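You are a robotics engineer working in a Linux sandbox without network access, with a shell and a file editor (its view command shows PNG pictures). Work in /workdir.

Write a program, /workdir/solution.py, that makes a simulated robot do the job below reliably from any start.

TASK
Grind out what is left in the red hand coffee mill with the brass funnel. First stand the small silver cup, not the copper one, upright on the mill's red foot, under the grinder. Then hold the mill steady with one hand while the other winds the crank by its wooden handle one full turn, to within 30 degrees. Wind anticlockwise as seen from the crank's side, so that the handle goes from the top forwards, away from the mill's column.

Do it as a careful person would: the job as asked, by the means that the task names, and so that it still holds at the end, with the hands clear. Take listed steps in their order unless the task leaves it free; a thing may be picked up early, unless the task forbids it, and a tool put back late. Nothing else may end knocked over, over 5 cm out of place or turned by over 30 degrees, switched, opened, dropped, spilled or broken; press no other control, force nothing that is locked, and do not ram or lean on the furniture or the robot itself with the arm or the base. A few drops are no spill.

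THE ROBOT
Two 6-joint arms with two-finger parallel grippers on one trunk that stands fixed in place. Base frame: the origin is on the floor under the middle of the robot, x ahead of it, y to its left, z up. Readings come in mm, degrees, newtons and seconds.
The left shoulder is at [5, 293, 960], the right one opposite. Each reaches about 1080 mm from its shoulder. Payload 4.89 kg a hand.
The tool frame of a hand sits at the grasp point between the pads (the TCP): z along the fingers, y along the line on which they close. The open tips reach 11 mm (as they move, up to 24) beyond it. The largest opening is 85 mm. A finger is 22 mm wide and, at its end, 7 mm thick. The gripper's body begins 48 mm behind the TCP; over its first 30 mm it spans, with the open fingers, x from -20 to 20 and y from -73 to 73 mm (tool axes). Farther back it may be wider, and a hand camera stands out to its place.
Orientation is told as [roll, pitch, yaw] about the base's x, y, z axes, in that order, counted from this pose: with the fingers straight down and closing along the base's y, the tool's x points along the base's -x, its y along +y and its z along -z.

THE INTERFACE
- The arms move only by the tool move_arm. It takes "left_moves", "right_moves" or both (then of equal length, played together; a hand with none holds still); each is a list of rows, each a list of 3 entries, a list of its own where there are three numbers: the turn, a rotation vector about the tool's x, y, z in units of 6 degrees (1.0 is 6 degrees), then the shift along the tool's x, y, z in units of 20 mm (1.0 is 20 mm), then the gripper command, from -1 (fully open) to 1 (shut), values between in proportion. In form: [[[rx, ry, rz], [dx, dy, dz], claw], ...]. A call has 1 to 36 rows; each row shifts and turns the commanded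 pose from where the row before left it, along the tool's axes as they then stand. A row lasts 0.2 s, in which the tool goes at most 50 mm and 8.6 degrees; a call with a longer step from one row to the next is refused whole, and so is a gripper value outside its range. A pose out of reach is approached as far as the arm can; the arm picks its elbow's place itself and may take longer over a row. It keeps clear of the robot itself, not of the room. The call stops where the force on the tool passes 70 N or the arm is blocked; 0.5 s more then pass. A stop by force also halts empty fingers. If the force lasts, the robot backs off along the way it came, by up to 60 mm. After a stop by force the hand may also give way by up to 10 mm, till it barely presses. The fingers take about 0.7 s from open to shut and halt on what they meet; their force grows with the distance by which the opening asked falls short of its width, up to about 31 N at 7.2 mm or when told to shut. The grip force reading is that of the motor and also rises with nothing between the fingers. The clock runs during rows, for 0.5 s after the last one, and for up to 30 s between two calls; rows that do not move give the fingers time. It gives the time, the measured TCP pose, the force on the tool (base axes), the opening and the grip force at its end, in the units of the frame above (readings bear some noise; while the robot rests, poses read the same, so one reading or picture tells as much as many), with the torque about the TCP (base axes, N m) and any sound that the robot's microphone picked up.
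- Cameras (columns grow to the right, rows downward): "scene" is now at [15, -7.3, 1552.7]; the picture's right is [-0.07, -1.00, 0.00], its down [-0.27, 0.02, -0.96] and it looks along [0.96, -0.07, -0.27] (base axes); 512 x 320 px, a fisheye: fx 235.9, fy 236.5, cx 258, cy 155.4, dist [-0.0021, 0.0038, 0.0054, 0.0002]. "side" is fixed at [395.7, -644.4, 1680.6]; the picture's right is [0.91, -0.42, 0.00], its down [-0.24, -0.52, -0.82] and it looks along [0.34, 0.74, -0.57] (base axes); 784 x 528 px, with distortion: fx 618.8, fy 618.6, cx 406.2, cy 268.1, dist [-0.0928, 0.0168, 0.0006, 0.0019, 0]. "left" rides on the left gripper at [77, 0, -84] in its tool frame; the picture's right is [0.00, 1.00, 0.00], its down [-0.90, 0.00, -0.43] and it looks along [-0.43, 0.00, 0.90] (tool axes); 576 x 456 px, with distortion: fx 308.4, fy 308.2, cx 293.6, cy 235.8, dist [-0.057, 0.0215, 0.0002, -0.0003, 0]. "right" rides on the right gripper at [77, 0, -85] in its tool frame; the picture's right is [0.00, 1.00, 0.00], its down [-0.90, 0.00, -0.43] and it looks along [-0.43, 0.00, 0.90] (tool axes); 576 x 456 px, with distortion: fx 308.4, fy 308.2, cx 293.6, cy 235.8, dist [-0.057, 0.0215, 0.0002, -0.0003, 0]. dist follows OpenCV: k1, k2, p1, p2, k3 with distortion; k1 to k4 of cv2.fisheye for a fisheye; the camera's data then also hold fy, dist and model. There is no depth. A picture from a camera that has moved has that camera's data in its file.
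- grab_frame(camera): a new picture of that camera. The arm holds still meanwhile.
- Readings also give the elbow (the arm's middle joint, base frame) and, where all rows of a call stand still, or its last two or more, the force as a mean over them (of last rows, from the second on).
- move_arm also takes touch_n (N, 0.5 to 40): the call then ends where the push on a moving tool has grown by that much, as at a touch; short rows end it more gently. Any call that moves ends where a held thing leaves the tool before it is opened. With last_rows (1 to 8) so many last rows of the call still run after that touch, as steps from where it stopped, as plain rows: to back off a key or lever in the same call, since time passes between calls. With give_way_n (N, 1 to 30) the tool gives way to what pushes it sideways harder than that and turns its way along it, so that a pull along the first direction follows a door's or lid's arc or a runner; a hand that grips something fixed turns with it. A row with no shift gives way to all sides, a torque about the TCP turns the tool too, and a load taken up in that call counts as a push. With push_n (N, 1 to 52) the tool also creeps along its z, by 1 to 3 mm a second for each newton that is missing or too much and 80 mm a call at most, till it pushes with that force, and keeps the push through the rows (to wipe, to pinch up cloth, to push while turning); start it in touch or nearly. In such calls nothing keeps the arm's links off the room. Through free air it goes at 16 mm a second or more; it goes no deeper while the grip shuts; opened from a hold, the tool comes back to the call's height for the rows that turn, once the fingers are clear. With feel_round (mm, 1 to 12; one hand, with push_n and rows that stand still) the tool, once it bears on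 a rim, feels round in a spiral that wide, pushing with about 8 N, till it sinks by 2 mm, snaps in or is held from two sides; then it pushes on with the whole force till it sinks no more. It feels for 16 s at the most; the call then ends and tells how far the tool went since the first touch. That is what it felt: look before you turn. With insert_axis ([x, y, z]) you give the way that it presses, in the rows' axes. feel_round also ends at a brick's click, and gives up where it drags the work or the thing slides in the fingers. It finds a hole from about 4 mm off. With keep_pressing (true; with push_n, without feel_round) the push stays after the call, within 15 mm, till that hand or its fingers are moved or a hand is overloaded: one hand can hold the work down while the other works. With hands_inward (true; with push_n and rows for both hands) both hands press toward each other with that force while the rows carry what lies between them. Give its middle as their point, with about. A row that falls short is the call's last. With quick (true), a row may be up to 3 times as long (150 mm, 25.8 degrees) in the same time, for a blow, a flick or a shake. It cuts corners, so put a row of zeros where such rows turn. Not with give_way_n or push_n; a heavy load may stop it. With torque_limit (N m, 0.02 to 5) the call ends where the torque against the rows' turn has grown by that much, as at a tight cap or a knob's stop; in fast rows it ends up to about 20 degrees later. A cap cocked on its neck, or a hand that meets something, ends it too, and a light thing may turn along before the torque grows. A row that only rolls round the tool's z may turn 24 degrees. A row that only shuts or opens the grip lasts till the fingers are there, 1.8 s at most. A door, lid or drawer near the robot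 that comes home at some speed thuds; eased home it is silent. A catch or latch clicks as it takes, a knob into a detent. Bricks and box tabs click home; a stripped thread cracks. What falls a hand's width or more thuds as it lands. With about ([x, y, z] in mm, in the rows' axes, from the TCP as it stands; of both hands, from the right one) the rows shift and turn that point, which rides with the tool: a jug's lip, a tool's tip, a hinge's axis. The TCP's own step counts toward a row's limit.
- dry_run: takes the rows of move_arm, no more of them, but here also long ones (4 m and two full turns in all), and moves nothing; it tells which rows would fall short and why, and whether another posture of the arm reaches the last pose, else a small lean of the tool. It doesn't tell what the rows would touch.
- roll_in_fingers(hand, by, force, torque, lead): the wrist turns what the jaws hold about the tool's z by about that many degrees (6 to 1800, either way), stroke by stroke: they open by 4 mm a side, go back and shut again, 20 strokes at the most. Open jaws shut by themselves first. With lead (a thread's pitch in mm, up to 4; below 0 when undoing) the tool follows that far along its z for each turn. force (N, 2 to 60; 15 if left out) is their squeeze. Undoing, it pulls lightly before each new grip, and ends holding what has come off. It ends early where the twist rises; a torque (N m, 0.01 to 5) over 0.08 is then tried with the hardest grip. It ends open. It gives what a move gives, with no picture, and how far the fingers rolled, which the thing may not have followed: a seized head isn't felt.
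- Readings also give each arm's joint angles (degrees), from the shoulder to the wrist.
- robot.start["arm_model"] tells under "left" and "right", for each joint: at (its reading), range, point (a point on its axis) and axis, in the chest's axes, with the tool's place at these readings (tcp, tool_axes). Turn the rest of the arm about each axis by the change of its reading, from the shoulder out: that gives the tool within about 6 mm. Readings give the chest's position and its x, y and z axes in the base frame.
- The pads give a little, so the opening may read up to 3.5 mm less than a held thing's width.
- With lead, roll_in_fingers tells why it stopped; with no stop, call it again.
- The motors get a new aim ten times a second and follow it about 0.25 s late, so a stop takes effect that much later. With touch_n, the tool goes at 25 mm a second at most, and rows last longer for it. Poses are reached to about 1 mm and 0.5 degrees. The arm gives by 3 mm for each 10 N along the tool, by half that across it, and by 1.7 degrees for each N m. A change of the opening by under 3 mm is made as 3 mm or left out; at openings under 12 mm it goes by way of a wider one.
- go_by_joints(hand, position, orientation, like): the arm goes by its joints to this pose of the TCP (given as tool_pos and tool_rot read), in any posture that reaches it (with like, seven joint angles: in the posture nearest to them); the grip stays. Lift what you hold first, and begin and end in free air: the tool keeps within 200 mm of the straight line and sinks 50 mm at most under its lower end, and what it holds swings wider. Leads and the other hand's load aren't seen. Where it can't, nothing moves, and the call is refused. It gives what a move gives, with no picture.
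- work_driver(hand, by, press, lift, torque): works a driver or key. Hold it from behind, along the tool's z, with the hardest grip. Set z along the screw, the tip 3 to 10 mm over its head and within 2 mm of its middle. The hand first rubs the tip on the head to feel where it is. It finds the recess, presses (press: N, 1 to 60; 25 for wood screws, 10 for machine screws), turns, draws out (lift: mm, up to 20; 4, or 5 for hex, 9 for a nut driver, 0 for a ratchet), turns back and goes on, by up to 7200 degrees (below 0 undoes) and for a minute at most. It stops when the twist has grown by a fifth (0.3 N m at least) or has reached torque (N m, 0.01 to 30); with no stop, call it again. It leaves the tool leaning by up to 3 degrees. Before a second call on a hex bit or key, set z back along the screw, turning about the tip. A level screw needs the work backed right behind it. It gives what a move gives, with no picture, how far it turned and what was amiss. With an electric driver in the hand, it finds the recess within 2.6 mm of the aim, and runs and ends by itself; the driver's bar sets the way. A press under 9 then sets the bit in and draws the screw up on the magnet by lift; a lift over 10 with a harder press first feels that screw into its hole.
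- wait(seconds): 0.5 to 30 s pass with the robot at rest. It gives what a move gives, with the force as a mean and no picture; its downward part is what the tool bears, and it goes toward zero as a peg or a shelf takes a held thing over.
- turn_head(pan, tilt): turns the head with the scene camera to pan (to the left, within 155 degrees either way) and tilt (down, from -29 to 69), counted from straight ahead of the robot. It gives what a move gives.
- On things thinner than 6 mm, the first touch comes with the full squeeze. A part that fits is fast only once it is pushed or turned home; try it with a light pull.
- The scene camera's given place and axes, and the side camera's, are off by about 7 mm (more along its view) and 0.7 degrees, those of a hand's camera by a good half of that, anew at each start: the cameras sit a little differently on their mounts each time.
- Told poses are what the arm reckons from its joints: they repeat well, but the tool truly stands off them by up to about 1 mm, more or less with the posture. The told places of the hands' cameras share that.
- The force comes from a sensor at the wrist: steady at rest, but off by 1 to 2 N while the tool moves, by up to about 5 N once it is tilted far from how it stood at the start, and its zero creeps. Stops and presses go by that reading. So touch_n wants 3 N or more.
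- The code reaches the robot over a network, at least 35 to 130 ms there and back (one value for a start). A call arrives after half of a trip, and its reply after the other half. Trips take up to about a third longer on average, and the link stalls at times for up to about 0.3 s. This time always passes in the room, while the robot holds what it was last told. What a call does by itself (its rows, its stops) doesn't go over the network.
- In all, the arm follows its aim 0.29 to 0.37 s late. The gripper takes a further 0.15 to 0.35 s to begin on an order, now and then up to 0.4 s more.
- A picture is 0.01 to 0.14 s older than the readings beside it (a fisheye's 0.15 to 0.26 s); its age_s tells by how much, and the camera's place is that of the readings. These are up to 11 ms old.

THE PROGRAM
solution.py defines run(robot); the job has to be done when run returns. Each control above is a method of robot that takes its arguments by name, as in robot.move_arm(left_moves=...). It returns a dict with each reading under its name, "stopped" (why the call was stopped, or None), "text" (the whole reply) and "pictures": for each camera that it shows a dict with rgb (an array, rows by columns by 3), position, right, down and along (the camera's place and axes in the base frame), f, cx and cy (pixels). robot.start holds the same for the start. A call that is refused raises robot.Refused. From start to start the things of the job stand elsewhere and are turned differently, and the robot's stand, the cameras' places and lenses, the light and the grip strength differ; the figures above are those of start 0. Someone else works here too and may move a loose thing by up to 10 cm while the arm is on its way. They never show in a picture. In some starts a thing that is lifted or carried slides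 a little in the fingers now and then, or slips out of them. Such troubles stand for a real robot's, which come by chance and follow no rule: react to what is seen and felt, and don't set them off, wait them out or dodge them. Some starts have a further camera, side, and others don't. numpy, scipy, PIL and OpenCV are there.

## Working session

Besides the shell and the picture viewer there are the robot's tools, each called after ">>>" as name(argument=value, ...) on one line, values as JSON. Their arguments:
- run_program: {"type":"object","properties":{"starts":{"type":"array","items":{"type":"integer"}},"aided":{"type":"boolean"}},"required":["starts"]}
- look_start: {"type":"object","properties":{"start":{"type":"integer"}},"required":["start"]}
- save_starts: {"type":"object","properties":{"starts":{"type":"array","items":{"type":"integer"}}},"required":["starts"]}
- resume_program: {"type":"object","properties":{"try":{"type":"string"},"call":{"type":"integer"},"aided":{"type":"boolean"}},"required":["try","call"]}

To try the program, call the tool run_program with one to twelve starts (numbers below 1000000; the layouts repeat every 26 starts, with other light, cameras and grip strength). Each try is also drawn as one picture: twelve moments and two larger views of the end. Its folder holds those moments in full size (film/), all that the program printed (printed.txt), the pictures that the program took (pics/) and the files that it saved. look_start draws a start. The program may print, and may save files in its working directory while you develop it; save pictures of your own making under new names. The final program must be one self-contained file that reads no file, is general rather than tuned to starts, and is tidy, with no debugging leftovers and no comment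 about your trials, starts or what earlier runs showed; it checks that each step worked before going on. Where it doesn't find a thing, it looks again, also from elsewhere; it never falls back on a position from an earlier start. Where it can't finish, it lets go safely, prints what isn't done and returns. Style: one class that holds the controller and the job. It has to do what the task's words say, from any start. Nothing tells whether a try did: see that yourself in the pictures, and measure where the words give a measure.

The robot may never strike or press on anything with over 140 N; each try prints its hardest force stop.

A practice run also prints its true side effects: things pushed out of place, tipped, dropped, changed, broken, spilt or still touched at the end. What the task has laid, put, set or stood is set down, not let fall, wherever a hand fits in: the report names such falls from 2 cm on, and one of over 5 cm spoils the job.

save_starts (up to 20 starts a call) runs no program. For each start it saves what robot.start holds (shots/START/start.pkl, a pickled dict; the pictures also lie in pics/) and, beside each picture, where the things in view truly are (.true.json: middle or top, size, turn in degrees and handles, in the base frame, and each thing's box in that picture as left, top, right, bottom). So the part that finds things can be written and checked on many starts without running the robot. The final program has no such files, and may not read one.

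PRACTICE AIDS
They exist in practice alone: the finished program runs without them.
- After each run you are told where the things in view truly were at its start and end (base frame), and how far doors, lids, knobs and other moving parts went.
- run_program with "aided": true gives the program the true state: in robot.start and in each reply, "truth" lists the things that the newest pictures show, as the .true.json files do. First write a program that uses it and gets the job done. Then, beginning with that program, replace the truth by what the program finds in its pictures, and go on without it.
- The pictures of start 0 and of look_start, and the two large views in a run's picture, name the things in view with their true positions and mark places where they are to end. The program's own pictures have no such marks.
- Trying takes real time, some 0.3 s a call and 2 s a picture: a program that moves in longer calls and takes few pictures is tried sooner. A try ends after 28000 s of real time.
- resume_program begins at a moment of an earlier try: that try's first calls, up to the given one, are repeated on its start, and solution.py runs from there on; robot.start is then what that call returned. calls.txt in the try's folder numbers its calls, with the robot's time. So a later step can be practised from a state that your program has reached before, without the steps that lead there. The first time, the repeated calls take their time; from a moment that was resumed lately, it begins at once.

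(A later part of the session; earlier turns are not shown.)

>>> run_program(starts=[104729,250007,31337,777216,555001,902113,64012,480020,123457,815003,391,999983])

```text
start 104729: the program ran to its end; ended at 251 s after 134 calls; force stops 0; side effects: none; picture: runs/033_start104729/film.png
truly, at the start (base frame, mm): grounds cup middle [882.0, 42.0, 945.0], turned 52.0 degrees; coffee mill foot top [723.0, -25.0, 929.0], turned -176.0 degrees; coffee mill middle [724.0, -33.0, 1053.0], turned -176.0 degrees; coffee mill crank middle [624.0, -33.0, 1129.0], turned to -0.0 degrees (shut 0.0, open 360.0)
truly, at the end (base frame, mm): grounds cup middle [724.0, -28.0, 959.0], turned 42.0 degrees; coffee mill foot top [723.0, -25.0, 929.0], turned -176.0 degrees; coffee mill middle [724.0, -33.0, 1053.0], turned -176.0 degrees; coffee mill crank middle [624.0, -33.0, 1129.0], turned to 359.7 degrees (shut 0.0, open 360.0); water pitcher middle [675.0, -417.0, 1010.0], turned -90.0 degrees
truly, parts that move: coffee mill crank turns from 0 (shut) to 360 (open) degrees: -0 at the start, -0 to 359.7 on the way, 359.7 at the end; brewer lid turns from 0 (shut) to 95 (open) degrees: -0 at the start, -0 to -0 on the way, -0 at the end; fizz button slides from 0 (shut) to 2 (open) mm: -0 at the start, -0 to -0 on the way, -0 at the end; soda maker head slides from 0 (shut) to 41 (open) mm: 0.7 at the start, 0.7 to 0.7 on the way, 0.7 at the end; ice maker lid turns from 0 (shut) to 92 (open) degrees: -0 at the start, -0 to -0 on the way, -0 at the end; ice maker power button slides from 0 (shut) to 2 (open) mm: -0 at the start, -0 to -0 on the way, -0 at the end; frother button slides from 0 (shut) to 2 (open) mm: -0 at the start,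 -0 to -0 on the way, -0 at the end; canister vent button slides from 0 (shut) to 2 (open) mm: -0 at the start, -0 to -0 on the way, -0 at the end

start 250007: the program ran to its end; ended at 273 s after 135 calls; force stops 0; side effects: none; picture: runs/033_start250007/film.png
truly, at the start (base frame, mm): grounds cup middle [780.0, 295.0, 945.0], turned 2.0 degrees; coffee mill foot top [797.0, 9.0, 929.0], turned -177.0 degrees; coffee mill middle [797.0, 1.0, 1053.0], turned -177.0 degrees; coffee mill crank middle [698.0, 4.0, 1129.0], turned to -0.0 degrees (shut 0.0, open 360.0)
truly, at the end (base frame, mm): grounds cup middle [798.0, 7.0, 959.0], turned 8.0 degrees; coffee mill foot top [796.0, 9.0, 929.0], turned -177.0 degrees; coffee mill middle [796.0, 1.0, 1053.0], turned -177.0 degrees; coffee mill crank middle [697.0, 4.0, 1129.0], turned to 359.2 degrees (shut 0.0, open 360.0)
truly, parts that move: coffee mill crank turns from 0 (shut) to 360 (open) degrees: -0 at the start, -0.2 to 359.2 on the way, 359.2 at the end; brewer lid turns from 0 (shut) to 95 (open) degrees: -0 at the start, -0 to -0 on the way, -0 at the end; microwave time dial turns from 0 (shut) to 330 (open) degrees: -0 at the start, -0 to -0 on the way, -0 at the end; brew button slides from 0 (shut) to 2 (open) mm: -0 at the start, -0 to -0 on the way, -0 at the end; fizz button slides from 0 (shut) to 2 (open) mm: -0 at the start, -0 to -0 on the way, -0 at the end; soda maker head slides from 0 (shut) to 41 (open) mm: 0.7 at the start, 0.7 to 0.7 on the way, 0.7 at the end; frother button slides from 0 (shut) to 2 (open) mm: -0 at the start, -0 to -0 on the way, -0 at the end; pod cabinet drawer slides from 0 (shut) to 420 (open) mm: 0 at the start, 0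 to 0 on the way, 0 at the end

start 31337: the program ran to its end; ended at 333 s after 166 calls; force stops 0; side effects: none; picture: runs/033_start31337/film.png
truly, at the start (base frame, mm): grounds cup middle [709.0, 168.0, 945.0], turned 113.0 degrees; coffee mill foot top [810.0, -151.0, 929.0], turned 164.0 degrees; coffee mill middle [808.0, -158.0, 1053.0], turned 164.0 degrees; coffee mill crank middle [714.0, -124.0, 1129.0], turned to -0.0 degrees (shut 0.0, open 360.0)
truly, at the end (base frame, mm): grounds cup middle [811.0, -155.0, 959.0], turned 99.0 degrees; coffee mill foot top [810.0, -151.0, 929.0], turned 165.0 degrees; coffee mill middle [808.0, -158.0, 1053.0], turned 165.0 degrees; coffee mill crank middle [714.0, -125.0, 1129.0], turned to 359.6 degrees (shut 0.0, open 360.0)
truly, parts that move: coffee mill crank turns from 0 (shut) to 360 (open) degrees: -0 at the start, -0 to 359.6 on the way, 359.6 at the end; brewer lid turns from 0 (shut) to 95 (open) degrees: -0 at the start, -0 to -0 on the way, -0 at the end; brew button slides from 0 (shut) to 2 (open) mm: -0 at the start, -0 to -0 on the way, -0 at the end; fizz button slides from 0 (shut) to 2 (open) mm: -0 at the start, -0 to -0 on the way, -0 at the end; soda maker head slides from 0 (shut) to 41 (open) mm: 0.7 at the start, 0.7 to 0.7 on the way, 0.7 at the end; ice maker lid turns from 0 (shut) to 92 (open) degrees: -0 at the start, -0 to -0 on the way, -0 at the end; frother button slides from 0 (shut) to 2 (open) mm: -0 at the start, -0 to -0 on the way, -0 at the end; pod cabinet drawer slides from 0 (shut) to 420 (open) mm: 0 at the start, 0 to 0 on the way, 0 at the end
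Trouble: the cup is not where it should be

start 777216: the program ran to its end; ended at 316 s after 163 calls; force stops 0; side effects: none; picture: runs/033_start777216/film.png
truly, at the start (base frame, mm): grounds cup middle [750.0, 98.0, 945.0], turned 101.0 degrees; coffee mill foot top [902.0, -91.0, 929.0], turned -140.0 degrees; coffee mill middle [907.0, -97.0, 1053.0], turned -140.0 degrees; coffee mill crank middle [826.0, -156.0, 1129.0], turned to -0.0 degrees (shut 0.0, open 360.0)
truly, at the end (base frame, mm): grounds cup middle [905.0, -92.0, 959.0], turned 103.0 degrees; coffee mill foot top [902.0, -91.0, 929.0], turned -140.0 degrees; coffee mill middle [907.0, -97.0, 1053.0], turned -140.0 degrees; coffee mill crank middle [826.0, -156.0, 1129.0], turned to 360.3 degrees (shut 0.0, open 360.0)
truly, parts that move: coffee mill crank turns from 0 (shut) to 360 (open) degrees: -0 at the start, -0.2 to 360.3 on the way, 360.3 at the end; brewer lid turns from 0 (shut) to 95 (open) degrees: -0 at the start, -0 to -0 on the way, -0 at the end; brew button slides from 0 (shut) to 2 (open) mm: -0 at the start, -0 to -0 on the way, -0 at the end; fizz button slides from 0 (shut) to 2 (open) mm: -0 at the start, -0 to -0 on the way, -0 at the end; soda maker head slides from 0 (shut) to 41 (open) mm: 0.7 at the start, 0.7 to 0.7 on the way, 0.7 at the end; ice maker lid turns from 0 (shut) to 92 (open) degrees: -0 at the start, -0 to -0 on the way, -0 at the end; ice maker power button slides from 0 (shut) to 2 (open) mm: -0 at the start, -0 to -0 on the way, -0 at the end; frother button slides from 0 (shut) to 2 (open) mm: -0 at the start, -0 to -0 on the way, -0 at the end
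Trouble: the cup is not where it should be

start 555001: the program ran to its end; ended at 745 s after 264 calls; force stops 0; side effects: none; picture: runs/033_start555001/film.png
truly, at the start (base frame, mm): grounds cup middle [779.0, -612.0, 945.0], turned 77.0 degrees; coffee mill foot top [532.0, -893.0, 929.0], turned 71.0 degrees; coffee mill middle [525.0, -891.0, 1053.0], turned 71.0 degrees; coffee mill crank middle [564.0, -799.0, 1129.0], turned to -0.0 degrees (shut 0.0, open 360.0)
truly, at the end (base frame, mm): grounds cup middle [546.0, -910.0, 959.0], turned 27.0 degrees; coffee mill foot top [536.0, -895.0, 929.0], turned 69.0 degrees; coffee mill middle [529.0, -892.0, 1053.0], turned 69.0 degrees; coffee mill crank middle [571.0, -802.0, 1129.0], turned to 359.0 degrees (shut 0.0, open 360.0)
truly, parts that move: coffee mill crank turns from 0 (shut) to 360 (open) degrees: -0 at the start, -1.8 to 359 on the way, 359 at the end; waffle iron dial turns from 0 (shut) to 90 (open) degrees: 0 at the start, 0 to 0 on the way, 0 at the end; brewer lid turns from 0 (shut) to 95 (open) degrees: -0 at the start, -0 to -0 on the way, -0 at the end; fizz button slides from 0 (shut) to 2 (open) mm: -0 at the start, -0 to -0 on the way, -0 at the end; soda maker head slides from 0 (shut) to 41 (open) mm: 0.7 at the start, 0.7 to 0.7 on the way, 0.7 at the end; ice maker lid turns from 0 (shut) to 92 (open) degrees: -0 at the start, -0 to -0 on the way, -0 at the end; ice maker power button slides from 0 (shut) to 2 (open) mm: -0 at the start, -0 to -0 on the way, -0 at the end; frother button slides from 0 (shut) to 2 (open) mm: -0 at the start, -0 to -0 on the way, -0 at the end

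start 902113: the program ran to its end; ended at 272 s after 136 calls; force stops 0; side effects: none; picture: runs/033_start902113/film.png
truly, at the start (base frame, mm): grounds cup middle [780.0, 295.0, 945.0], turned 2.0 degrees; coffee mill foot top [797.0, 9.0, 929.0], turned -177.0 degrees; coffee mill middle [797.0, 2.0, 1053.0], turned -177.0 degrees; coffee mill crank middle [698.0, 4.0, 1129.0], turned to -0.0 degrees (shut 0.0, open 360.0)
truly, at the end (base frame, mm): grounds cup middle [798.0, 9.0, 959.0], turned -43.0 degrees; coffee mill foot top [796.0, 9.0, 929.0], turned -177.0 degrees; coffee mill middle [797.0, 1.0, 1053.0], turned -177.0 degrees; coffee mill crank middle [697.0, 5.0, 1129.0], turned to 360.0 degrees (shut 0.0, open 360.0)
truly, parts that move: coffee mill crank turns from 0 (shut) to 360 (open) degrees: -0 at the start, -0 to 360 on the way, 360 at the end; brewer lid turns from 0 (shut) to 95 (open) degrees: -0 at the start, -0 to -0 on the way, -0 at the end; microwave time dial turns from 0 (shut) to 330 (open) degrees: -0 at the start, -0 to -0 on the way, -0 at the end; brew button slides from 0 (shut) to 2 (open) mm: -0 at the start, -0 to -0 on the way, -0 at the end; fizz button slides from 0 (shut) to 2 (open) mm: -0 at the start, -0 to -0 on the way, -0 at the end; soda maker head slides from 0 (shut) to 41 (open) mm: 0.7 at the start, 0.7 to 0.7 on the way, 0.7 at the end; frother button slides from 0 (shut) to 2 (open) mm: -0 at the start, -0 to -0 on the way, -0 at the end; pod cabinet drawer slides from 0 (shut) to 420 (open) mm: 0 at the start, 0 to 0 on the way, 0 at the end

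start 64012: the program ran to its end; ended at 625 s after 242 calls; force stops 0; side effects: none; picture: runs/033_start64012/film.png
truly, at the start (base frame, mm): grounds cup middle [642.0, 358.0, 945.0], turned 96.0 degrees; coffee mill foot top [728.0, -98.0, 929.0], turned -91.0 degrees; coffee mill middle [735.0, -98.0, 1053.0], turned -91.0 degrees; coffee mill crank middle [726.0, -198.0, 1129.0], turned to -0.0 degrees (shut 0.0, open 360.0)
truly, at the end (base frame, mm): grounds cup middle [722.0, -98.0, 959.0], turned 86.0 degrees; coffee mill foot top [719.0, -100.0, 929.0], turned -91.0 degrees; coffee mill middle [727.0, -100.0, 1053.0], turned -91.0 degrees; coffee mill crank middle [717.0, -199.0, 1129.0], turned to 359.7 degrees (shut 0.0, open 360.0); water pitcher middle [675.0, -417.0, 1010.0], turned -90.0 degrees
truly, parts that move: coffee mill crank turns from 0 (shut) to 360 (open) degrees: -0 at the start, -0.7 to 359.7 on the way, 359.7 at the end; brewer lid turns from 0 (shut) to 95 (open) degrees: -0 at the start, -0 to -0 on the way, -0 at the end; fizz button slides from 0 (shut) to 2 (open) mm: -0 at the start, -0 to -0 on the way, -0 at the end; soda maker head slides from 0 (shut) to 41 (open) mm: 0.7 at the start, 0.7 to 0.7 on the way, 0.7 at the end; ice maker lid turns from 0 (shut) to 92 (open) degrees: -0 at the start, -0 to -0 on the way, -0 at the end; ice maker power button slides from 0 (shut) to 2 (open) mm: -0 at the start, -0 to -0 on the way, -0 at the end; frother button slides from 0 (shut) to 2 (open) mm: -0 at the start, -0 to -0 on the way, -0 at the end; pod cabinet drawer slides from 0 (shut) to 420 (open) mm: 0 at the start, 0 to 0 on the way, 0 at the end

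start 480020: the program ran to its end; ended at 320 s after 164 calls; force stops 0; side effects: none; picture: runs/033_start480020/film.png
truly, at the start (base frame, mm): grounds cup middle [757.0, 306.0, 945.0], turned -89.0 degrees; coffee mill foot top [748.0, -95.0, 929.0], turned -141.0 degrees; coffee mill middle [753.0, -101.0, 1053.0], turned -141.0 degrees; coffee mill crank middle [671.0, -158.0, 1129.0], turned to -0.0 degrees (shut 0.0, open 360.0)
truly, at the end (base frame, mm): grounds cup middle [749.0, -95.0, 959.0], turned -163.0 degrees; coffee mill foot top [748.0, -96.0, 929.0], turned -140.0 degrees; coffee mill middle [752.0, -101.0, 1053.0], turned -140.0 degrees; coffee mill crank middle [671.0, -159.0, 1129.0], turned to 360.3 degrees (shut 0.0, open 360.0)
truly, parts that move: coffee mill crank turns from 0 (shut) to 360 (open) degrees: -0 at the start, -0 to 360.3 on the way, 360.3 at the end; brewer lid turns from 0 (shut) to 95 (open) degrees: -0 at the start, -0 to -0 on the way, -0 at the end; brew button slides from 0 (shut) to 2 (open) mm: -0 at the start, -0 to -0 on the way, -0 at the end; brewer power button slides from 0 (shut) to 2 (open) mm: -0 at the start, -0 to -0 on the way, -0 at the end; fizz button slides from 0 (shut) to 2 (open) mm: -0 at the start, -0 to -0 on the way, -0 at the end; soda maker head slides from 0 (shut) to 41 (open) mm: 0.7 at the start, 0.7 to 0.7 on the way, 0.7 at the end; ice maker lid turns from 0 (shut) to 92 (open) degrees: -0 at the start, -0 to -0 on the way, -0 at the end; ice maker power button slides from 0 (shut) to 2 (open) mm: -0 at the start, -0 to -0 on the way, -0 at the end
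Trouble: the cup is not where it should be

start 123457: the program ran to its end; ended at 650 s after 249 calls; force stops 0; side effects: none; picture: runs/033_start123457/film.png
truly, at the start (base frame, mm): grounds cup middle [772.0, -608.0, 945.0], turned 1.0 degrees; coffee mill foot top [786.0, -877.0, 929.0], turned 137.0 degrees; coffee mill middle [781.0, -882.0, 1053.0], turned 137.0 degrees; coffee mill crank middle [714.0, -809.0, 1129.0], turned to -0.0 degrees (shut 0.0, open 360.0)
truly, at the end (base frame, mm): grounds cup middle [800.0, -878.0, 959.0], turned 6.0 degrees; coffee mill foot top [787.0, -876.0, 929.0], turned 137.0 degrees; coffee mill middle [782.0, -882.0, 1053.0], turned 137.0 degrees; coffee mill crank middle [714.0, -808.0, 1129.0], turned to 359.8 degrees (shut 0.0, open 360.0)
truly, parts that move: coffee mill crank turns from 0 (shut) to 360 (open) degrees: -0 at the start, -3.6 to 359.8 on the way, 359.8 at the end; fizz button slides from 0 (shut) to 2 (open) mm: -0 at the start, -0 to -0 on the way, -0 at the end; soda maker head slides from 0 (shut) to 41 (open) mm: 0.7 at the start, 0.7 to 0.7 on the way, 0.7 at the end; ice maker lid turns from 0 (shut) to 92 (open) degrees: -0 at the start, -0 to -0 on the way, -0 at the end; ice maker power button slides from 0 (shut) to 2 (open) mm: -0 at the start, -0 to -0 on the way, -0 at the end; frother button slides from 0 (shut) to 2 (open) mm: -0 at the start, -0 to -0 on the way, -0 at the end; tea cabinet top drawer slides from 0 (shut) to 420 (open) mm: 0 at the start, 0 to 0 on the way, 0 at the end; pod cabinet drawer slides from 0 (shut) to 420 (open) mm: 0 at the start, 0 to 0 on the way, 0 at the end

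start 815003: the program ran to its end; ended at 274 s after 137 calls; force stops 0; side effects: none; picture: runs/033_start815003/film.png
truly, at the start (base frame, mm): grounds cup middle [709.0, 168.0, 945.0], turned 113.0 degrees; coffee mill foot top [810.0, -151.0, 929.0], turned 164.0 degrees; coffee mill middle [808.0, -159.0, 1053.0], turned 164.0 degrees; coffee mill crank middle [714.0, -125.0, 1129.0], turned to -0.0 degrees (shut 0.0, open 360.0)
truly, at the end (base frame, mm): grounds cup middle [811.0, -152.0, 959.0], turned 1.0 degrees; coffee mill foot top [810.0, -151.0, 929.0], turned 165.0 degrees; coffee mill middle [808.0, -159.0, 1053.0], turned 165.0 degrees; coffee mill crank middle [714.0, -124.0, 1129.0], turned to 360.6 degrees (shut 0.0, open 360.0)
truly, parts that move: coffee mill crank turns from 0 (shut) to 360 (open) degrees: -0 at the start, -0 to 360.6 on the way, 360.6 at the end; brewer lid turns from 0 (shut) to 95 (open) degrees: -0 at the start, -0 to -0 on the way, -0 at the end; brew button slides from 0 (shut) to 2 (open) mm: -0 at the start, -0 to -0 on the way, -0 at the end; fizz button slides from 0 (shut) to 2 (open) mm: -0 at the start, -0 to -0 on the way, -0 at the end; soda maker head slides from 0 (shut) to 41 (open) mm: 0.7 at the start, 0.7 to 0.7 on the way, 0.7 at the end; ice maker lid turns from 0 (shut) to 92 (open) degrees: -0 at the start, -0 to -0 on the way, -0 at the end; ice maker power button slides from 0 (shut) to 2 (open) mm: -0 at the start, -0 to -0 on the way, -0 at the end; frother button slides from 0 (shut) to 2 (open) mm: -0 at the start, -0 to -0 on the way, -0 at the end

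start 391: the program ran to its end; ended at 267 s after 135 calls; force stops 0; side effects: none; picture: runs/033_start391/film.png
truly, at the start (base frame, mm): grounds cup middle [882.0, 42.0, 945.0], turned 52.0 degrees; coffee mill foot top [723.0, -25.0, 929.0], turned -176.0 degrees; coffee mill middle [724.0, -33.0, 1053.0], turned -176.0 degrees; coffee mill crank middle [624.0, -33.0, 1129.0], turned to -0.0 degrees (shut 0.0, open 360.0)
truly, at the end (base frame, mm): grounds cup middle [723.0, -25.0, 959.0], turned 39.0 degrees; coffee mill foot top [723.0, -25.0, 929.0], turned -176.0 degrees; coffee mill middle [724.0, -33.0, 1053.0], turned -176.0 degrees; coffee mill crank middle [624.0, -32.0, 1129.0], turned to 360.3 degrees (shut 0.0, open 360.0); water pitcher middle [675.0, -417.0, 1010.0], turned -90.0 degrees
truly, parts that move: coffee mill crank turns from 0 (shut) to 360 (open) degrees: -0 at the start, -0 to 360.3 on the way, 360.3 at the end; brewer lid turns from 0 (shut) to 95 (open) degrees: -0 at the start, -0 to -0 on the way, -0 at the end; fizz button slides from 0 (shut) to 2 (open) mm: -0 at the start, -0 to -0 on the way, -0 at the end; soda maker head slides from 0 (shut) to 41 (open) mm: 0.7 at the start, 0.7 to 0.7 on the way, 0.7 at the end; ice maker lid turns from 0 (shut) to 92 (open) degrees: -0 at the start, -0 to -0 on the way, -0 at the end; ice maker power button slides from 0 (shut) to 2 (open) mm: -0 at the start, -0 to -0 on the way, -0 at the end; frother button slides from 0 (shut) to 2 (open) mm: -0 at the start, -0 to -0 on the way, -0 at the end; canister vent button slides from 0 (shut) to 2 (open) mm: -0 at the start, -0 to -0 on the way, -0 at the end

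start 999983: the program ran to its end; ended at 261 s after 131 calls; force stops 0; side effects: none; picture: runs/033_start999983/film.png
truly, at the start (base frame, mm): grounds cup middle [707.0, 364.0, 945.0], turned -159.0 degrees; coffee mill foot top [792.0, -12.0, 929.0], turned 136.0 degrees; coffee mill middle [787.0, -18.0, 1053.0], turned 136.0 degrees; coffee mill crank middle [721.0, 57.0, 1129.0], turned to -0.0 degrees (shut 0.0, open 360.0)
truly, at the end (base frame, mm): grounds cup middle [793.0, -14.0, 959.0], turned 136.0 degrees; coffee mill foot top [792.0, -12.0, 929.0], turned 136.0 degrees; coffee mill middle [787.0, -18.0, 1053.0], turned 136.0 degrees; coffee mill crank middle [722.0, 58.0, 1129.0], turned to 360.7 degrees (shut 0.0, open 360.0)
truly, parts that move: coffee mill crank turns from 0 (shut) to 360 (open) degrees: -0 at the start, -0 to 360.7 on the way, 360.7 at the end; brewer lid turns from 0 (shut) to 95 (open) degrees: -0 at the start, -0 to -0 on the way, -0 at the end; fizz button slides from 0 (shut) to 2 (open) mm: -0 at the start, -0 to -0 on the way, -0 at the end; soda maker head slides from 0 (shut) to 41 (open) mm: 0.7 at the start, 0.7 to 0.7 on the way, 0.7 at the end; ice maker lid turns from 0 (shut) to 92 (open) degrees: -0 at the start, -0 to -0 on the way, -0 at the end; frother button slides from 0 (shut) to 2 (open) mm: -0 at the start, -0 to -0 on the way, -0 at the end; pod cabinet drawer slides from 0 (shut) to 420 (open) mm: 0 at the start, 0 to 0 on the way, 0 at the end; tea cabinet top drawer slides from 0 (shut) to 420 (open) mm: 0 at the start, 0 to 0 on the way, 0 at the end
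```

>>> run_program(starts=[88,89,90,91,92,93,94,96,97,98,99,100])

```text
start 88: the program ran to its end; ended at 316 s after 152 calls; force stops 0; side effects: none; picture: runs/034_start88/film.png
truly, at the start (base frame, mm): grounds cup middle [1009.0, -25.0, 945.0], turned 157.0 degrees; coffee mill foot top [800.0, -269.0, 929.0], turned 171.0 degrees; coffee mill middle [799.0, -276.0, 1053.0], turned 171.0 degrees; coffee mill crank middle [702.0, -253.0, 1129.0], turned to -0.0 degrees (shut 0.0, open 360.0); fizz button middle [612.0, -569.0, 1254.0], slid to -0.0 (shut 0.0, open 2.0); soda maker head middle [620.0, -575.0, 1226.0], slid to 0.7 (shut 0.0, open 41.0)
truly, at the end (base frame, mm): grounds cup middle [802.0, -271.0, 959.0], turned 89.0 degrees; coffee mill foot top [800.0, -269.0, 929.0], turned 171.0 degrees; coffee mill middle [799.0, -276.0, 1053.0], turned 171.0 degrees; coffee mill crank middle [702.0, -254.0, 1129.0], turned to 359.3 degrees (shut 0.0, open 360.0); fizz button middle [612.0, -569.0, 1254.0], slid to -0.0 (shut 0.0, open 2.0); soda maker head middle [620.0, -575.0, 1226.0], slid to 0.7 (shut 0.0, open 41.0); water pitcher middle [394.0, -560.0, 1010.0], turned -135.0 degrees; carbonating bottle middle [612.0, -569.0, 1045.0], turned -135.0 degrees; ice maker lid middle [464.0, -755.0, 1170.0], turned to -0.0 degrees (shut 0.0, open 92.0); ice maker power button middle [393.0, -688.0, 1019.0], slid to -0.0 (shut 0.0, open 2.0)
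truly, parts that move: coffee mill crank turns from 0 (shut) to 360 (open) degrees: -0 at the start, -0 to 359.3 on the way, 359.3 at the end; fizz button slides from 0 (shut) to 2 (open) mm: -0 at the start, -0 to -0 on the way, -0 at the end; soda maker head slides from 0 (shut) to 41 (open) mm: 0.7 at the start, 0.7 to 0.7 on the way, 0.7 at the end; ice maker lid turns from 0 (shut) to 92 (open) degrees: -0 at the start, -0 to -0 on the way, -0 at the end; ice maker power button slides from 0 (shut) to 2 (open) mm: -0 at the start, -0 to -0 on the way, -0 at the end; frother button slides from 0 (shut) to 2 (open) mm: -0 at the start, -0 to -0 on the way, -0 at the end; brewer lid turns from 0 (shut) to 95 (open) degrees: -0 at the start, -0 to -0 on the way, -0 at the end; pod cabinet drawer slides from 0 (shut) to 420 (open) mm: 0 at the start, 0 to 0 on the way, 0 at the end
Trouble: the cup is not where it should be

start 89: the program ran to its end; ended at 360 s after 175 calls; force stops 0; side effects: none; picture: runs/034_start89/film.png
truly, at the start (base frame, mm): grounds cup middle [843.0, 51.0, 945.0], turned -8.0 degrees; coffee mill foot top [720.0, -266.0, 929.0], turned -176.0 degrees; coffee mill middle [720.0, -274.0, 1053.0], turned -176.0 degrees; coffee mill crank middle [621.0, -274.0, 1129.0], turned to -0.0 degrees (shut 0.0, open 360.0)
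truly, at the end (base frame, mm): grounds cup middle [721.0, -267.0, 959.0], turned -40.0 degrees; coffee mill foot top [720.0, -266.0, 929.0], turned -176.0 degrees; coffee mill middle [720.0, -274.0, 1053.0], turned -176.0 degrees; coffee mill crank middle [621.0, -273.0, 1129.0], turned to 360.2 degrees (shut 0.0, open 360.0)
truly, parts that move: coffee mill crank turns from 0 (shut) to 360 (open) degrees: -0 at the start, -0 to 360.2 on the way, 360.2 at the end; brewer lid turns from 0 (shut) to 95 (open) degrees: -0 at the start, -0 to -0 on the way, -0 at the end; fizz button slides from 0 (shut) to 2 (open) mm: -0 at the start, -0 to -0 on the way, -0 at the end; soda maker head slides from 0 (shut) to 41 (open) mm: 0.7 at the start, 0.7 to 0.7 on the way, 0.7 at the end; ice maker lid turns from 0 (shut) to 92 (open) degrees: -0 at the start, -0 to -0 on the way, -0 at the end; ice maker power button slides from 0 (shut) to 2 (open) mm: -0 at the start, -0 to -0 on the way, -0 at the end; frother button slides from 0 (shut) to 2 (open) mm: -0 at the start, -0 to -0 on the way, -0 at the end; tea cabinet top drawer slides from 0 (shut) to 420 (open) mm: 0 at the start, 0 to 0 on the way, 0 at the end
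Trouble: the cup is not where it should be

start 90: the program ran to its end; ended at 270 s after 134 calls; force stops 0; side effects: none; picture: runs/034_start90/film.png
truly, at the start (base frame, mm): grounds cup middle [698.0, 244.0, 945.0], turned 152.0 degrees; coffee mill foot top [763.0, -95.0, 929.0], turned 180.0 degrees; coffee mill middle [763.0, -103.0, 1053.0], turned 180.0 degrees; coffee mill crank middle [664.0, -95.0, 1129.0], turned to -0.0 degrees (shut 0.0, open 360.0)
truly, at the end (base frame, mm): grounds cup middle [762.0, -97.0, 959.0], turned 77.0 degrees; coffee mill foot top [763.0, -95.0, 929.0], turned 180.0 degrees; coffee mill middle [763.0, -103.0, 1053.0], turned 180.0 degrees; coffee mill crank middle [664.0, -94.0, 1129.0], turned to 360.3 degrees (shut 0.0, open 360.0)
truly, parts that move: coffee mill crank turns from 0 (shut) to 360 (open) degrees: -0 at the start, -0 to 360.3 on the way, 360.3 at the end; brewer lid turns from 0 (shut) to 95 (open) degrees: -0 at the start, -0 to -0 on the way, -0 at the end; fizz button slides from 0 (shut) to 2 (open) mm: -0 at the start, -0 to -0 on the way, -0 at the end; soda maker head slides from 0 (shut) to 41 (open) mm: 0.7 at the start, 0.7 to 0.7 on the way, 0.7 at the end; ice maker lid turns from 0 (shut) to 92 (open) degrees: -0 at the start, -0 to -0 on the way, -0 at the end; frother button slides from 0 (shut) to 2 (open) mm: -0 at the start, -0 to -0 on the way, -0 at the end; pod cabinet drawer slides from 0 (shut) to 420 (open) mm: 0 at the start, 0 to 0 on the way, 0 at the end; tea cabinet top drawer slides from 0 (shut) to 420 (open) mm: 0 at the start, 0 to 0 on the way, 0 at the end

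start 91: the program ran to its end; ended at 327 s after 171 calls; force stops 0; side effects: none; picture: runs/034_start91/film.png
truly, at the start (base frame, mm): grounds cup middle [799.0, 233.0, 945.0], turned -46.0 degrees; coffee mill foot top [830.0, -68.0, 929.0], turned -123.0 degrees; coffee mill middle [836.0, -72.0, 1053.0], turned -123.0 degrees; coffee mill crank middle [776.0, -151.0, 1129.0], turned to -0.0 degrees (shut 0.0, open 360.0)
truly, at the end (base frame, mm): grounds cup middle [831.0, -70.0, 959.0], turned -41.0 degrees; coffee mill foot top [830.0, -68.0, 929.0], turned -122.0 degrees; coffee mill middle [836.0, -72.0, 1053.0], turned -122.0 degrees; coffee mill crank middle [777.0, -152.0, 1129.0], turned to 359.2 degrees (shut 0.0, open 360.0)
truly, parts that move: coffee mill crank turns from 0 (shut) to 360 (open) degrees: -0 at the start, -0.7 to 359.3 on the way, 359.2 at the end; brewer lid turns from 0 (shut) to 95 (open) degrees: -0 at the start, -0 to -0 on the way, -0 at the end; fizz button slides from 0 (shut) to 2 (open) mm: -0 at the start, -0 to -0 on the way, -0 at the end; soda maker head slides from 0 (shut) to 41 (open) mm: 0.7 at the start, 0.7 to 0.7 on the way, 0.7 at the end; ice maker lid turns from 0 (shut) to 92 (open) degrees: -0 at the start, -0 to -0 on the way, -0 at the end; ice maker power button slides from 0 (shut) to 2 (open) mm: -0 at the start, -0 to -0 on the way, -0 at the end; frother button slides from 0 (shut) to 2 (open) mm: -0 at the start, -0 to -0 on the way, -0 at the end; pod cabinet drawer slides from 0 (shut) to 420 (open) mm: 0 at the start, 0 to 0 on the way, 0 at the end
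Trouble: the cup is not where it should be

start 92: the program ran to its end; ended at 263 s after 136 calls; force stops 0; side effects: none; picture: runs/034_start92/film.png
truly, at the start (base frame, mm): grounds cup middle [926.0, 95.0, 945.0], turned 81.0 degrees; coffee mill foot top [836.0, -61.0, 929.0], turned -102.0 degrees; coffee mill middle [843.0, -63.0, 1053.0], turned -102.0 degrees; coffee mill crank middle [815.0, -158.0, 1129.0], turned to -0.0 degrees (shut 0.0, open 360.0)
truly, at the end (base frame, mm): grounds cup middle [837.0, -61.0, 959.0], turned 80.0 degrees; coffee mill foot top [836.0, -61.0, 929.0], turned -102.0 degrees; coffee mill middle [843.0, -63.0, 1053.0], turned -102.0 degrees; coffee mill crank middle [815.0, -158.0, 1129.0], turned to 359.1 degrees (shut 0.0, open 360.0)
truly, parts that move: coffee mill crank turns from 0 (shut) to 360 (open) degrees: -0 at the start, -0 to 359.1 on the way, 359.1 at the end; brewer lid turns from 0 (shut) to 95 (open) degrees: -0 at the start, -0 to -0 on the way, -0 at the end; brew button slides from 0 (shut) to 2 (open) mm: -0 at the start, -0 to -0 on the way, -0 at the end; fizz button slides from 0 (shut) to 2 (open) mm: -0 at the start, -0 to -0 on the way, -0 at the end; soda maker head slides from 0 (shut) to 41 (open) mm: 0.7 at the start, 0.7 to 0.7 on the way, 0.7 at the end; ice maker lid turns from 0 (shut) to 92 (open) degrees: -0 at the start, -0 to -0 on the way, -0 at the end; frother button slides from 0 (shut) to 2 (open) mm: -0 at the start, -0 to -0 on the way, -0 at the end; tea cabinet top drawer slides from 0 (shut) to 420 (open) mm: 0 at the start, 0 to 0 on the way, 0 at the end

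start 93: the program ran to its end; ended at 624 s after 254 calls; force stops 0; side effects: none; picture: runs/034_start93/film.png
truly, at the start (base frame, mm): grounds cup middle [762.0, 603.0, 945.0], turned 31.0 degrees; coffee mill foot top [770.0, 349.0, 929.0], turned -118.0 degrees; coffee mill middle [777.0, 345.0, 1053.0], turned -118.0 degrees; coffee mill crank middle [723.0, 261.0, 1129.0], turned to -0.0 degrees (shut 0.0, open 360.0)
truly, at the end (base frame, mm): grounds cup middle [773.0, 358.0, 959.0], turned 31.0 degrees; coffee mill foot top [765.0, 357.0, 929.0], turned -117.0 degrees; coffee mill middle [771.0, 354.0, 1053.0], turned -117.0 degrees; coffee mill crank middle [719.0, 269.0, 1129.0], turned to 359.2 degrees (shut 0.0, open 360.0)
truly, parts that move: coffee mill crank turns from 0 (shut) to 360 (open) degrees: -0 at the start, -0.2 to 359.2 on the way, 359.2 at the end; brewer lid turns from 0 (shut) to 95 (open) degrees: -0 at the start, -0 to -0 on the way, -0 at the end; fizz button slides from 0 (shut) to 2 (open) mm: -0 at the start, -0 to -0 on the way, -0 at the end; soda maker head slides from 0 (shut) to 41 (open) mm: 0.7 at the start, 0.7 to 0.7 on the way, 0.7 at the end; ice maker lid turns from 0 (shut) to 92 (open) degrees: -0 at the start, -0 to -0 on the way, -0 at the end; ice maker power button slides from 0 (shut) to 2 (open) mm: -0 at the start, -0 to -0 on the way, -0 at the end; frother button slides from 0 (shut) to 2 (open) mm: -0 at the start, -0 to -0 on the way, -0 at the end; tea cabinet top drawer slides from 0 (shut) to 420 (open) mm: 0 at the start, 0 to 0 on the way, 0 at the end

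start 94: the program ran to its end; ended at 270 s after 135 calls; force stops 0; side effects: none; picture: runs/034_start94/film.png
truly, at the start (base frame, mm): grounds cup middle [816.0, 245.0, 945.0], turned -135.0 degrees; coffee mill foot top [886.0, -139.0, 929.0], turned -129.0 degrees; coffee mill middle [892.0, -144.0, 1053.0], turned -129.0 degrees; coffee mill crank middle [823.0, -216.0, 1129.0], turned to -0.0 degrees (shut 0.0, open 360.0)
truly, at the end (base frame, mm): grounds cup middle [888.0, -139.0, 959.0], turned -135.0 degrees; coffee mill foot top [886.0, -139.0, 929.0], turned -129.0 degrees; coffee mill middle [892.0, -144.0, 1053.0], turned -129.0 degrees; coffee mill crank middle [823.0, -216.0, 1129.0], turned to 360.0 degrees (shut 0.0, open 360.0)
truly, parts that move: coffee mill crank turns from 0 (shut) to 360 (open) degrees: -0 at the start, -0.7 to 360 on the way, 360 at the end; brewer lid turns from 0 (shut) to 95 (open) degrees: -0 at the start, -0 to -0 on the way, -0 at the end; fizz button slides from 0 (shut) to 2 (open) mm: -0 at the start, -0 to -0 on the way, -0 at the end; soda maker head slides from 0 (shut) to 41 (open) mm: 0.7 at the start, 0.7 to 0.7 on the way, 0.7 at the end; ice maker lid turns from 0 (shut) to 92 (open) degrees: -0 at the start, -0 to -0 on the way, -0 at the end; ice maker power button slides from 0 (shut) to 2 (open) mm: -0 at the start, -0 to -0 on the way, -0 at the end; frother button slides from 0 (shut) to 2 (open) mm: -0 at the start, -0 to -0 on the way, -0 at the end; pod cabinet drawer slides from 0 (shut) to 420 (open) mm: 0 at the start, 0 to 0 on the way, 0 at the end

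start 96: the program ran to its end; ended at 247 s after 129 calls; force stops 0; side effects: none; picture: runs/034_start96/film.png
truly, at the start (base frame, mm): grounds cup middle [904.0, 47.0, 945.0], turned -25.0 degrees; coffee mill foot top [847.0, -146.0, 929.0], turned -146.0 degrees; coffee mill middle [851.0, -153.0, 1053.0], turned -146.0 degrees; coffee mill crank middle [765.0, -202.0, 1129.0], turned to -0.0 degrees (shut 0.0, open 360.0)
truly, at the end (base frame, mm): grounds cup middle [848.0, -149.0, 959.0], turned -48.0 degrees; coffee mill foot top [847.0, -146.0, 929.0], turned -146.0 degrees; coffee mill middle [851.0, -153.0, 1053.0], turned -146.0 degrees; coffee mill crank middle [765.0, -202.0, 1129.0], turned to 359.8 degrees (shut 0.0, open 360.0)
truly, parts that move: coffee mill crank turns from 0 (shut) to 360 (open) degrees: -0 at the start, -0.2 to 359.8 on the way, 359.8 at the end; brewer lid turns from 0 (shut) to 95 (open) degrees: -0 at the start, -0 to -0 on the way, -0 at the end; fizz button slides from 0 (shut) to 2 (open) mm: -0 at the start, -0 to -0 on the way, -0 at the end; soda maker head slides from 0 (shut) to 41 (open) mm: 0.7 at the start, 0.7 to 0.7 on the way, 0.7 at the end; ice maker lid turns from 0 (shut) to 92 (open) degrees: -0 at the start, -0 to -0 on the way, -0 at the end; ice maker power button slides from 0 (shut) to 2 (open) mm: -0 at the start, -0 to -0 on the way, -0 at the end; frother button slides from 0 (shut) to 2 (open) mm: -0 at the start, -0 to -0 on the way, -0 at the end; tea cabinet top drawer slides from 0 (shut) to 420 (open) mm: 0 at the start, 0 to 0 on the way, 0 at the end

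start 97: the program ran to its end; ended at 255 s after 133 calls; force stops 0; side effects: none; picture: runs/034_start97/film.png
truly, at the start (base frame, mm): grounds cup middle [795.0, -50.0, 945.0], turned 170.0 degrees; coffee mill foot top [954.0, -51.0, 929.0], turned 179.0 degrees; coffee mill middle [954.0, -59.0, 1053.0], turned 179.0 degrees; coffee mill crank middle [855.0, -50.0, 1129.0], turned to -0.0 degrees (shut 0.0, open 360.0)
truly, at the end (base frame, mm): grounds cup middle [956.0, -52.0, 959.0], turned 169.0 degrees; coffee mill foot top [954.0, -51.0, 929.0], turned 179.0 degrees; coffee mill middle [954.0, -59.0, 1053.0], turned 179.0 degrees; coffee mill crank middle [855.0, -51.0, 1129.0], turned to 359.1 degrees (shut 0.0, open 360.0)
truly, parts that move: coffee mill crank turns from 0 (shut) to 360 (open) degrees: -0 at the start, -0.3 to 359.1 on the way, 359.1 at the end; brewer lid turns from 0 (shut) to 95 (open) degrees: -0 at the start, -0 to -0 on the way, -0 at the end; fizz button slides from 0 (shut) to 2 (open) mm: -0 at the start, -0 to -0 on the way, -0 at the end; soda maker head slides from 0 (shut) to 41 (open) mm: 0.7 at the start, 0.7 to 0.7 on the way, 0.7 at the end; ice maker lid turns from 0 (shut) to 92 (open) degrees: -0 at the start, -0 to -0 on the way, -0 at the end; ice maker power button slides from 0 (shut) to 2 (open) mm: -0 at the start, -0 to -0 on the way, -0 at the end; tea cabinet top drawer slides from 0 (shut) to 420 (open) mm: 0 at the start, 0 to 0 on the way, 0 at the end; frother button slides from 0 (shut) to 2 (open) mm: -0 at the start, -0 to -0 on the way, -0 at the end

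start 98: the program ran to its end; ended at 280 s after 146 calls; force stops 0; side effects: none; picture: runs/034_start98/film.png
truly, at the start (base frame, mm): grounds cup middle [715.0, 279.0, 945.0], turned -53.0 degrees; coffee mill foot top [880.0, -13.0, 929.0], turned -119.0 degrees; coffee mill middle [887.0, -17.0, 1053.0], turned -119.0 degrees; coffee mill crank middle [832.0, -100.0, 1129.0], turned to -0.0 degrees (shut 0.0, open 360.0)
truly, at the end (base frame, mm): grounds cup middle [881.0, -13.0, 959.0], turned -51.0 degrees; coffee mill foot top [880.0, -13.0, 929.0], turned -119.0 degrees; coffee mill middle [887.0, -17.0, 1053.0], turned -119.0 degrees; coffee mill crank middle [833.0, -101.0, 1129.0], turned to 359.8 degrees (shut 0.0, open 360.0)
truly, parts that move: coffee mill crank turns from 0 (shut) to 360 (open) degrees: -0 at the start, -0.8 to 359.8 on the way, 359.8 at the end; brewer lid turns from 0 (shut) to 95 (open) degrees: -0 at the start, -0 to -0 on the way, -0 at the end; brew button slides from 0 (shut) to 2 (open) mm: -0 at the start, -0 to -0 on the way, -0 at the end; fizz button slides from 0 (shut) to 2 (open) mm: -0 at the start, -0 to -0 on the way, -0 at the end; soda maker head slides from 0 (shut) to 41 (open) mm: 0.7 at the start, 0.7 to 0.7 on the way, 0.7 at the end; ice maker lid turns from 0 (shut) to 92 (open) degrees: -0 at the start, -0 to -0 on the way, -0 at the end; frother button slides from 0 (shut) to 2 (open) mm: -0 at the start, -0 to -0 on the way, -0 at the end; pod cabinet drawer slides from 0 (shut) to 420 (open) mm: 0 at the start, 0 to 0 on the way, 0 at the end

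start 99: the program ran to its end; ended at 265 s after 134 calls; force stops 0; side effects: none; picture: runs/034_start99/film.png
truly, at the start (base frame, mm): grounds cup middle [871.0, 248.0, 945.0], turned -21.0 degrees; coffee mill foot top [801.0, -132.0, 929.0], turned -144.0 degrees; coffee mill middle [805.0, -138.0, 1053.0], turned -144.0 degrees; coffee mill crank middle [720.0, -190.0, 1129.0], turned to -0.0 degrees (shut 0.0, open 360.0)
truly, at the end (base frame, mm): grounds cup middle [802.0, -132.0, 959.0], turned -31.0 degrees; coffee mill foot top [801.0, -132.0, 929.0], turned -144.0 degrees; coffee mill middle [805.0, -138.0, 1053.0], turned -144.0 degrees; coffee mill crank middle [720.0, -190.0, 1129.0], turned to 360.6 degrees (shut 0.0, open 360.0)
truly, parts that move: coffee mill crank turns from 0 (shut) to 360 (open) degrees: -0 at the start, -0 to 360.6 on the way, 360.6 at the end; brewer lid turns from 0 (shut) to 95 (open) degrees: -0 at the start, -0 to -0 on the way, -0 at the end; fizz button slides from 0 (shut) to 2 (open) mm: -0 at the start, -0 to -0 on the way, -0 at the end; soda maker head slides from 0 (shut) to 41 (open) mm: 0.7 at the start, 0.7 to 0.7 on the way, 0.7 at the end; ice maker lid turns from 0 (shut) to 92 (open) degrees: -0 at the start, -0 to -0 on the way, -0 at the end; ice maker power button slides from 0 (shut) to 2 (open) mm: -0 at the start, -0 to -0 on the way, -0 at the end; frother button slides from 0 (shut) to 2 (open) mm: -0 at the start, -0 to -0 on the way, -0 at the end; pod cabinet drawer slides from 0 (shut) to 420 (open) mm: 0 at the start, 0 to 0 on the way, 0 at the end

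start 100: the program ran to its end; ended at 269 s after 136 calls; force stops 0; side effects: none; picture: runs/034_start100/film.png
truly, at the start (base frame, mm): grounds cup middle [673.0, 337.0, 945.0], turned -130.0 degrees; coffee mill foot top [752.0, -122.0, 929.0], turned -171.0 degrees; coffee mill middle [753.0, -130.0, 1053.0], turned -171.0 degrees; coffee mill crank middle [654.0, -138.0, 1129.0], turned to -0.0 degrees (shut 0.0, open 360.0)
truly, at the end (base frame, mm): grounds cup middle [755.0, -124.0, 959.0], turned 136.0 degrees; coffee mill foot top [753.0, -122.0, 929.0], turned -171.0 degrees; coffee mill middle [754.0, -129.0, 1053.0], turned -171.0 degrees; coffee mill crank middle [654.0, -138.0, 1129.0], turned to 359.3 degrees (shut 0.0, open 360.0)
truly, parts that move: coffee mill crank turns from 0 (shut) to 360 (open) degrees: -0 at the start, -0 to 359.3 on the way, 359.3 at the end; brewer lid turns from 0 (shut) to 95 (open) degrees: -0 at the start, -0 to -0 on the way, -0 at the end; fizz button slides from 0 (shut) to 2 (open) mm: -0 at the start, -0 to -0 on the way, -0 at the end; soda maker head slides from 0 (shut) to 41 (open) mm: 0.7 at the start, 0.7 to 0.7 on the way, 0.7 at the end; ice maker lid turns from 0 (shut) to 92 (open) degrees: -0 at the start, -0 to -0 on the way, -0 at the end; ice maker power button slides from 0 (shut) to 2 (open) mm: -0 at the start, -0 to -0 on the way, -0 at the end; frother button slides from 0 (shut) to 2 (open) mm: -0 at the start, -0 to -0 on the way, -0 at the end; pod cabinet drawer slides from 0 (shut) to 420 (open) mm: 0 at the start, 0 to 0 on the way, 0 at the end
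```

```bash
cd /workdir; cmp solution.py dev/final_a.py && cmp solution.py runs/034_start100/solution.py && echo "same file as tried"; grep -n "open(\|pickle\|import os\|self.note\|truth" solution.py; for t in "not where it should be" "slipped or caught" "Not done"; do echo "$t: $(grep -l "$t" runs/03[234]_*/printed.txt | wc -l)"; done; cat runs/03[234]_*/printed.txt | sort | uniq -c
```

```text
same file as tried
not where it should be: 13
slipped or caught: 2
Not done: 0
     13 Trouble: the cup is not where it should be
      2 Trouble: the cup slipped or caught on its way
```

View /workdir/runs/034_start100/film.png

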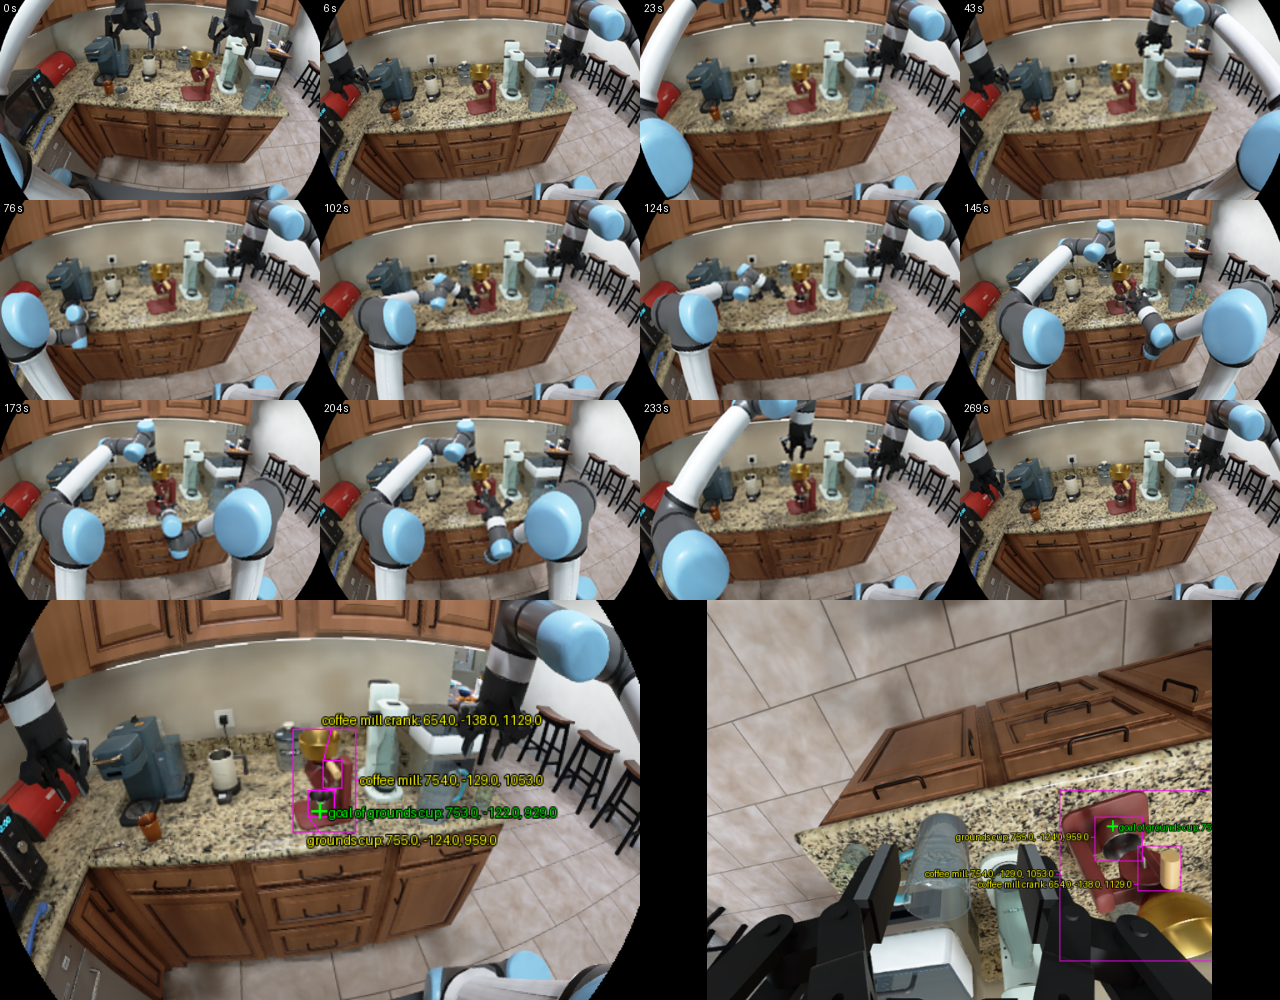

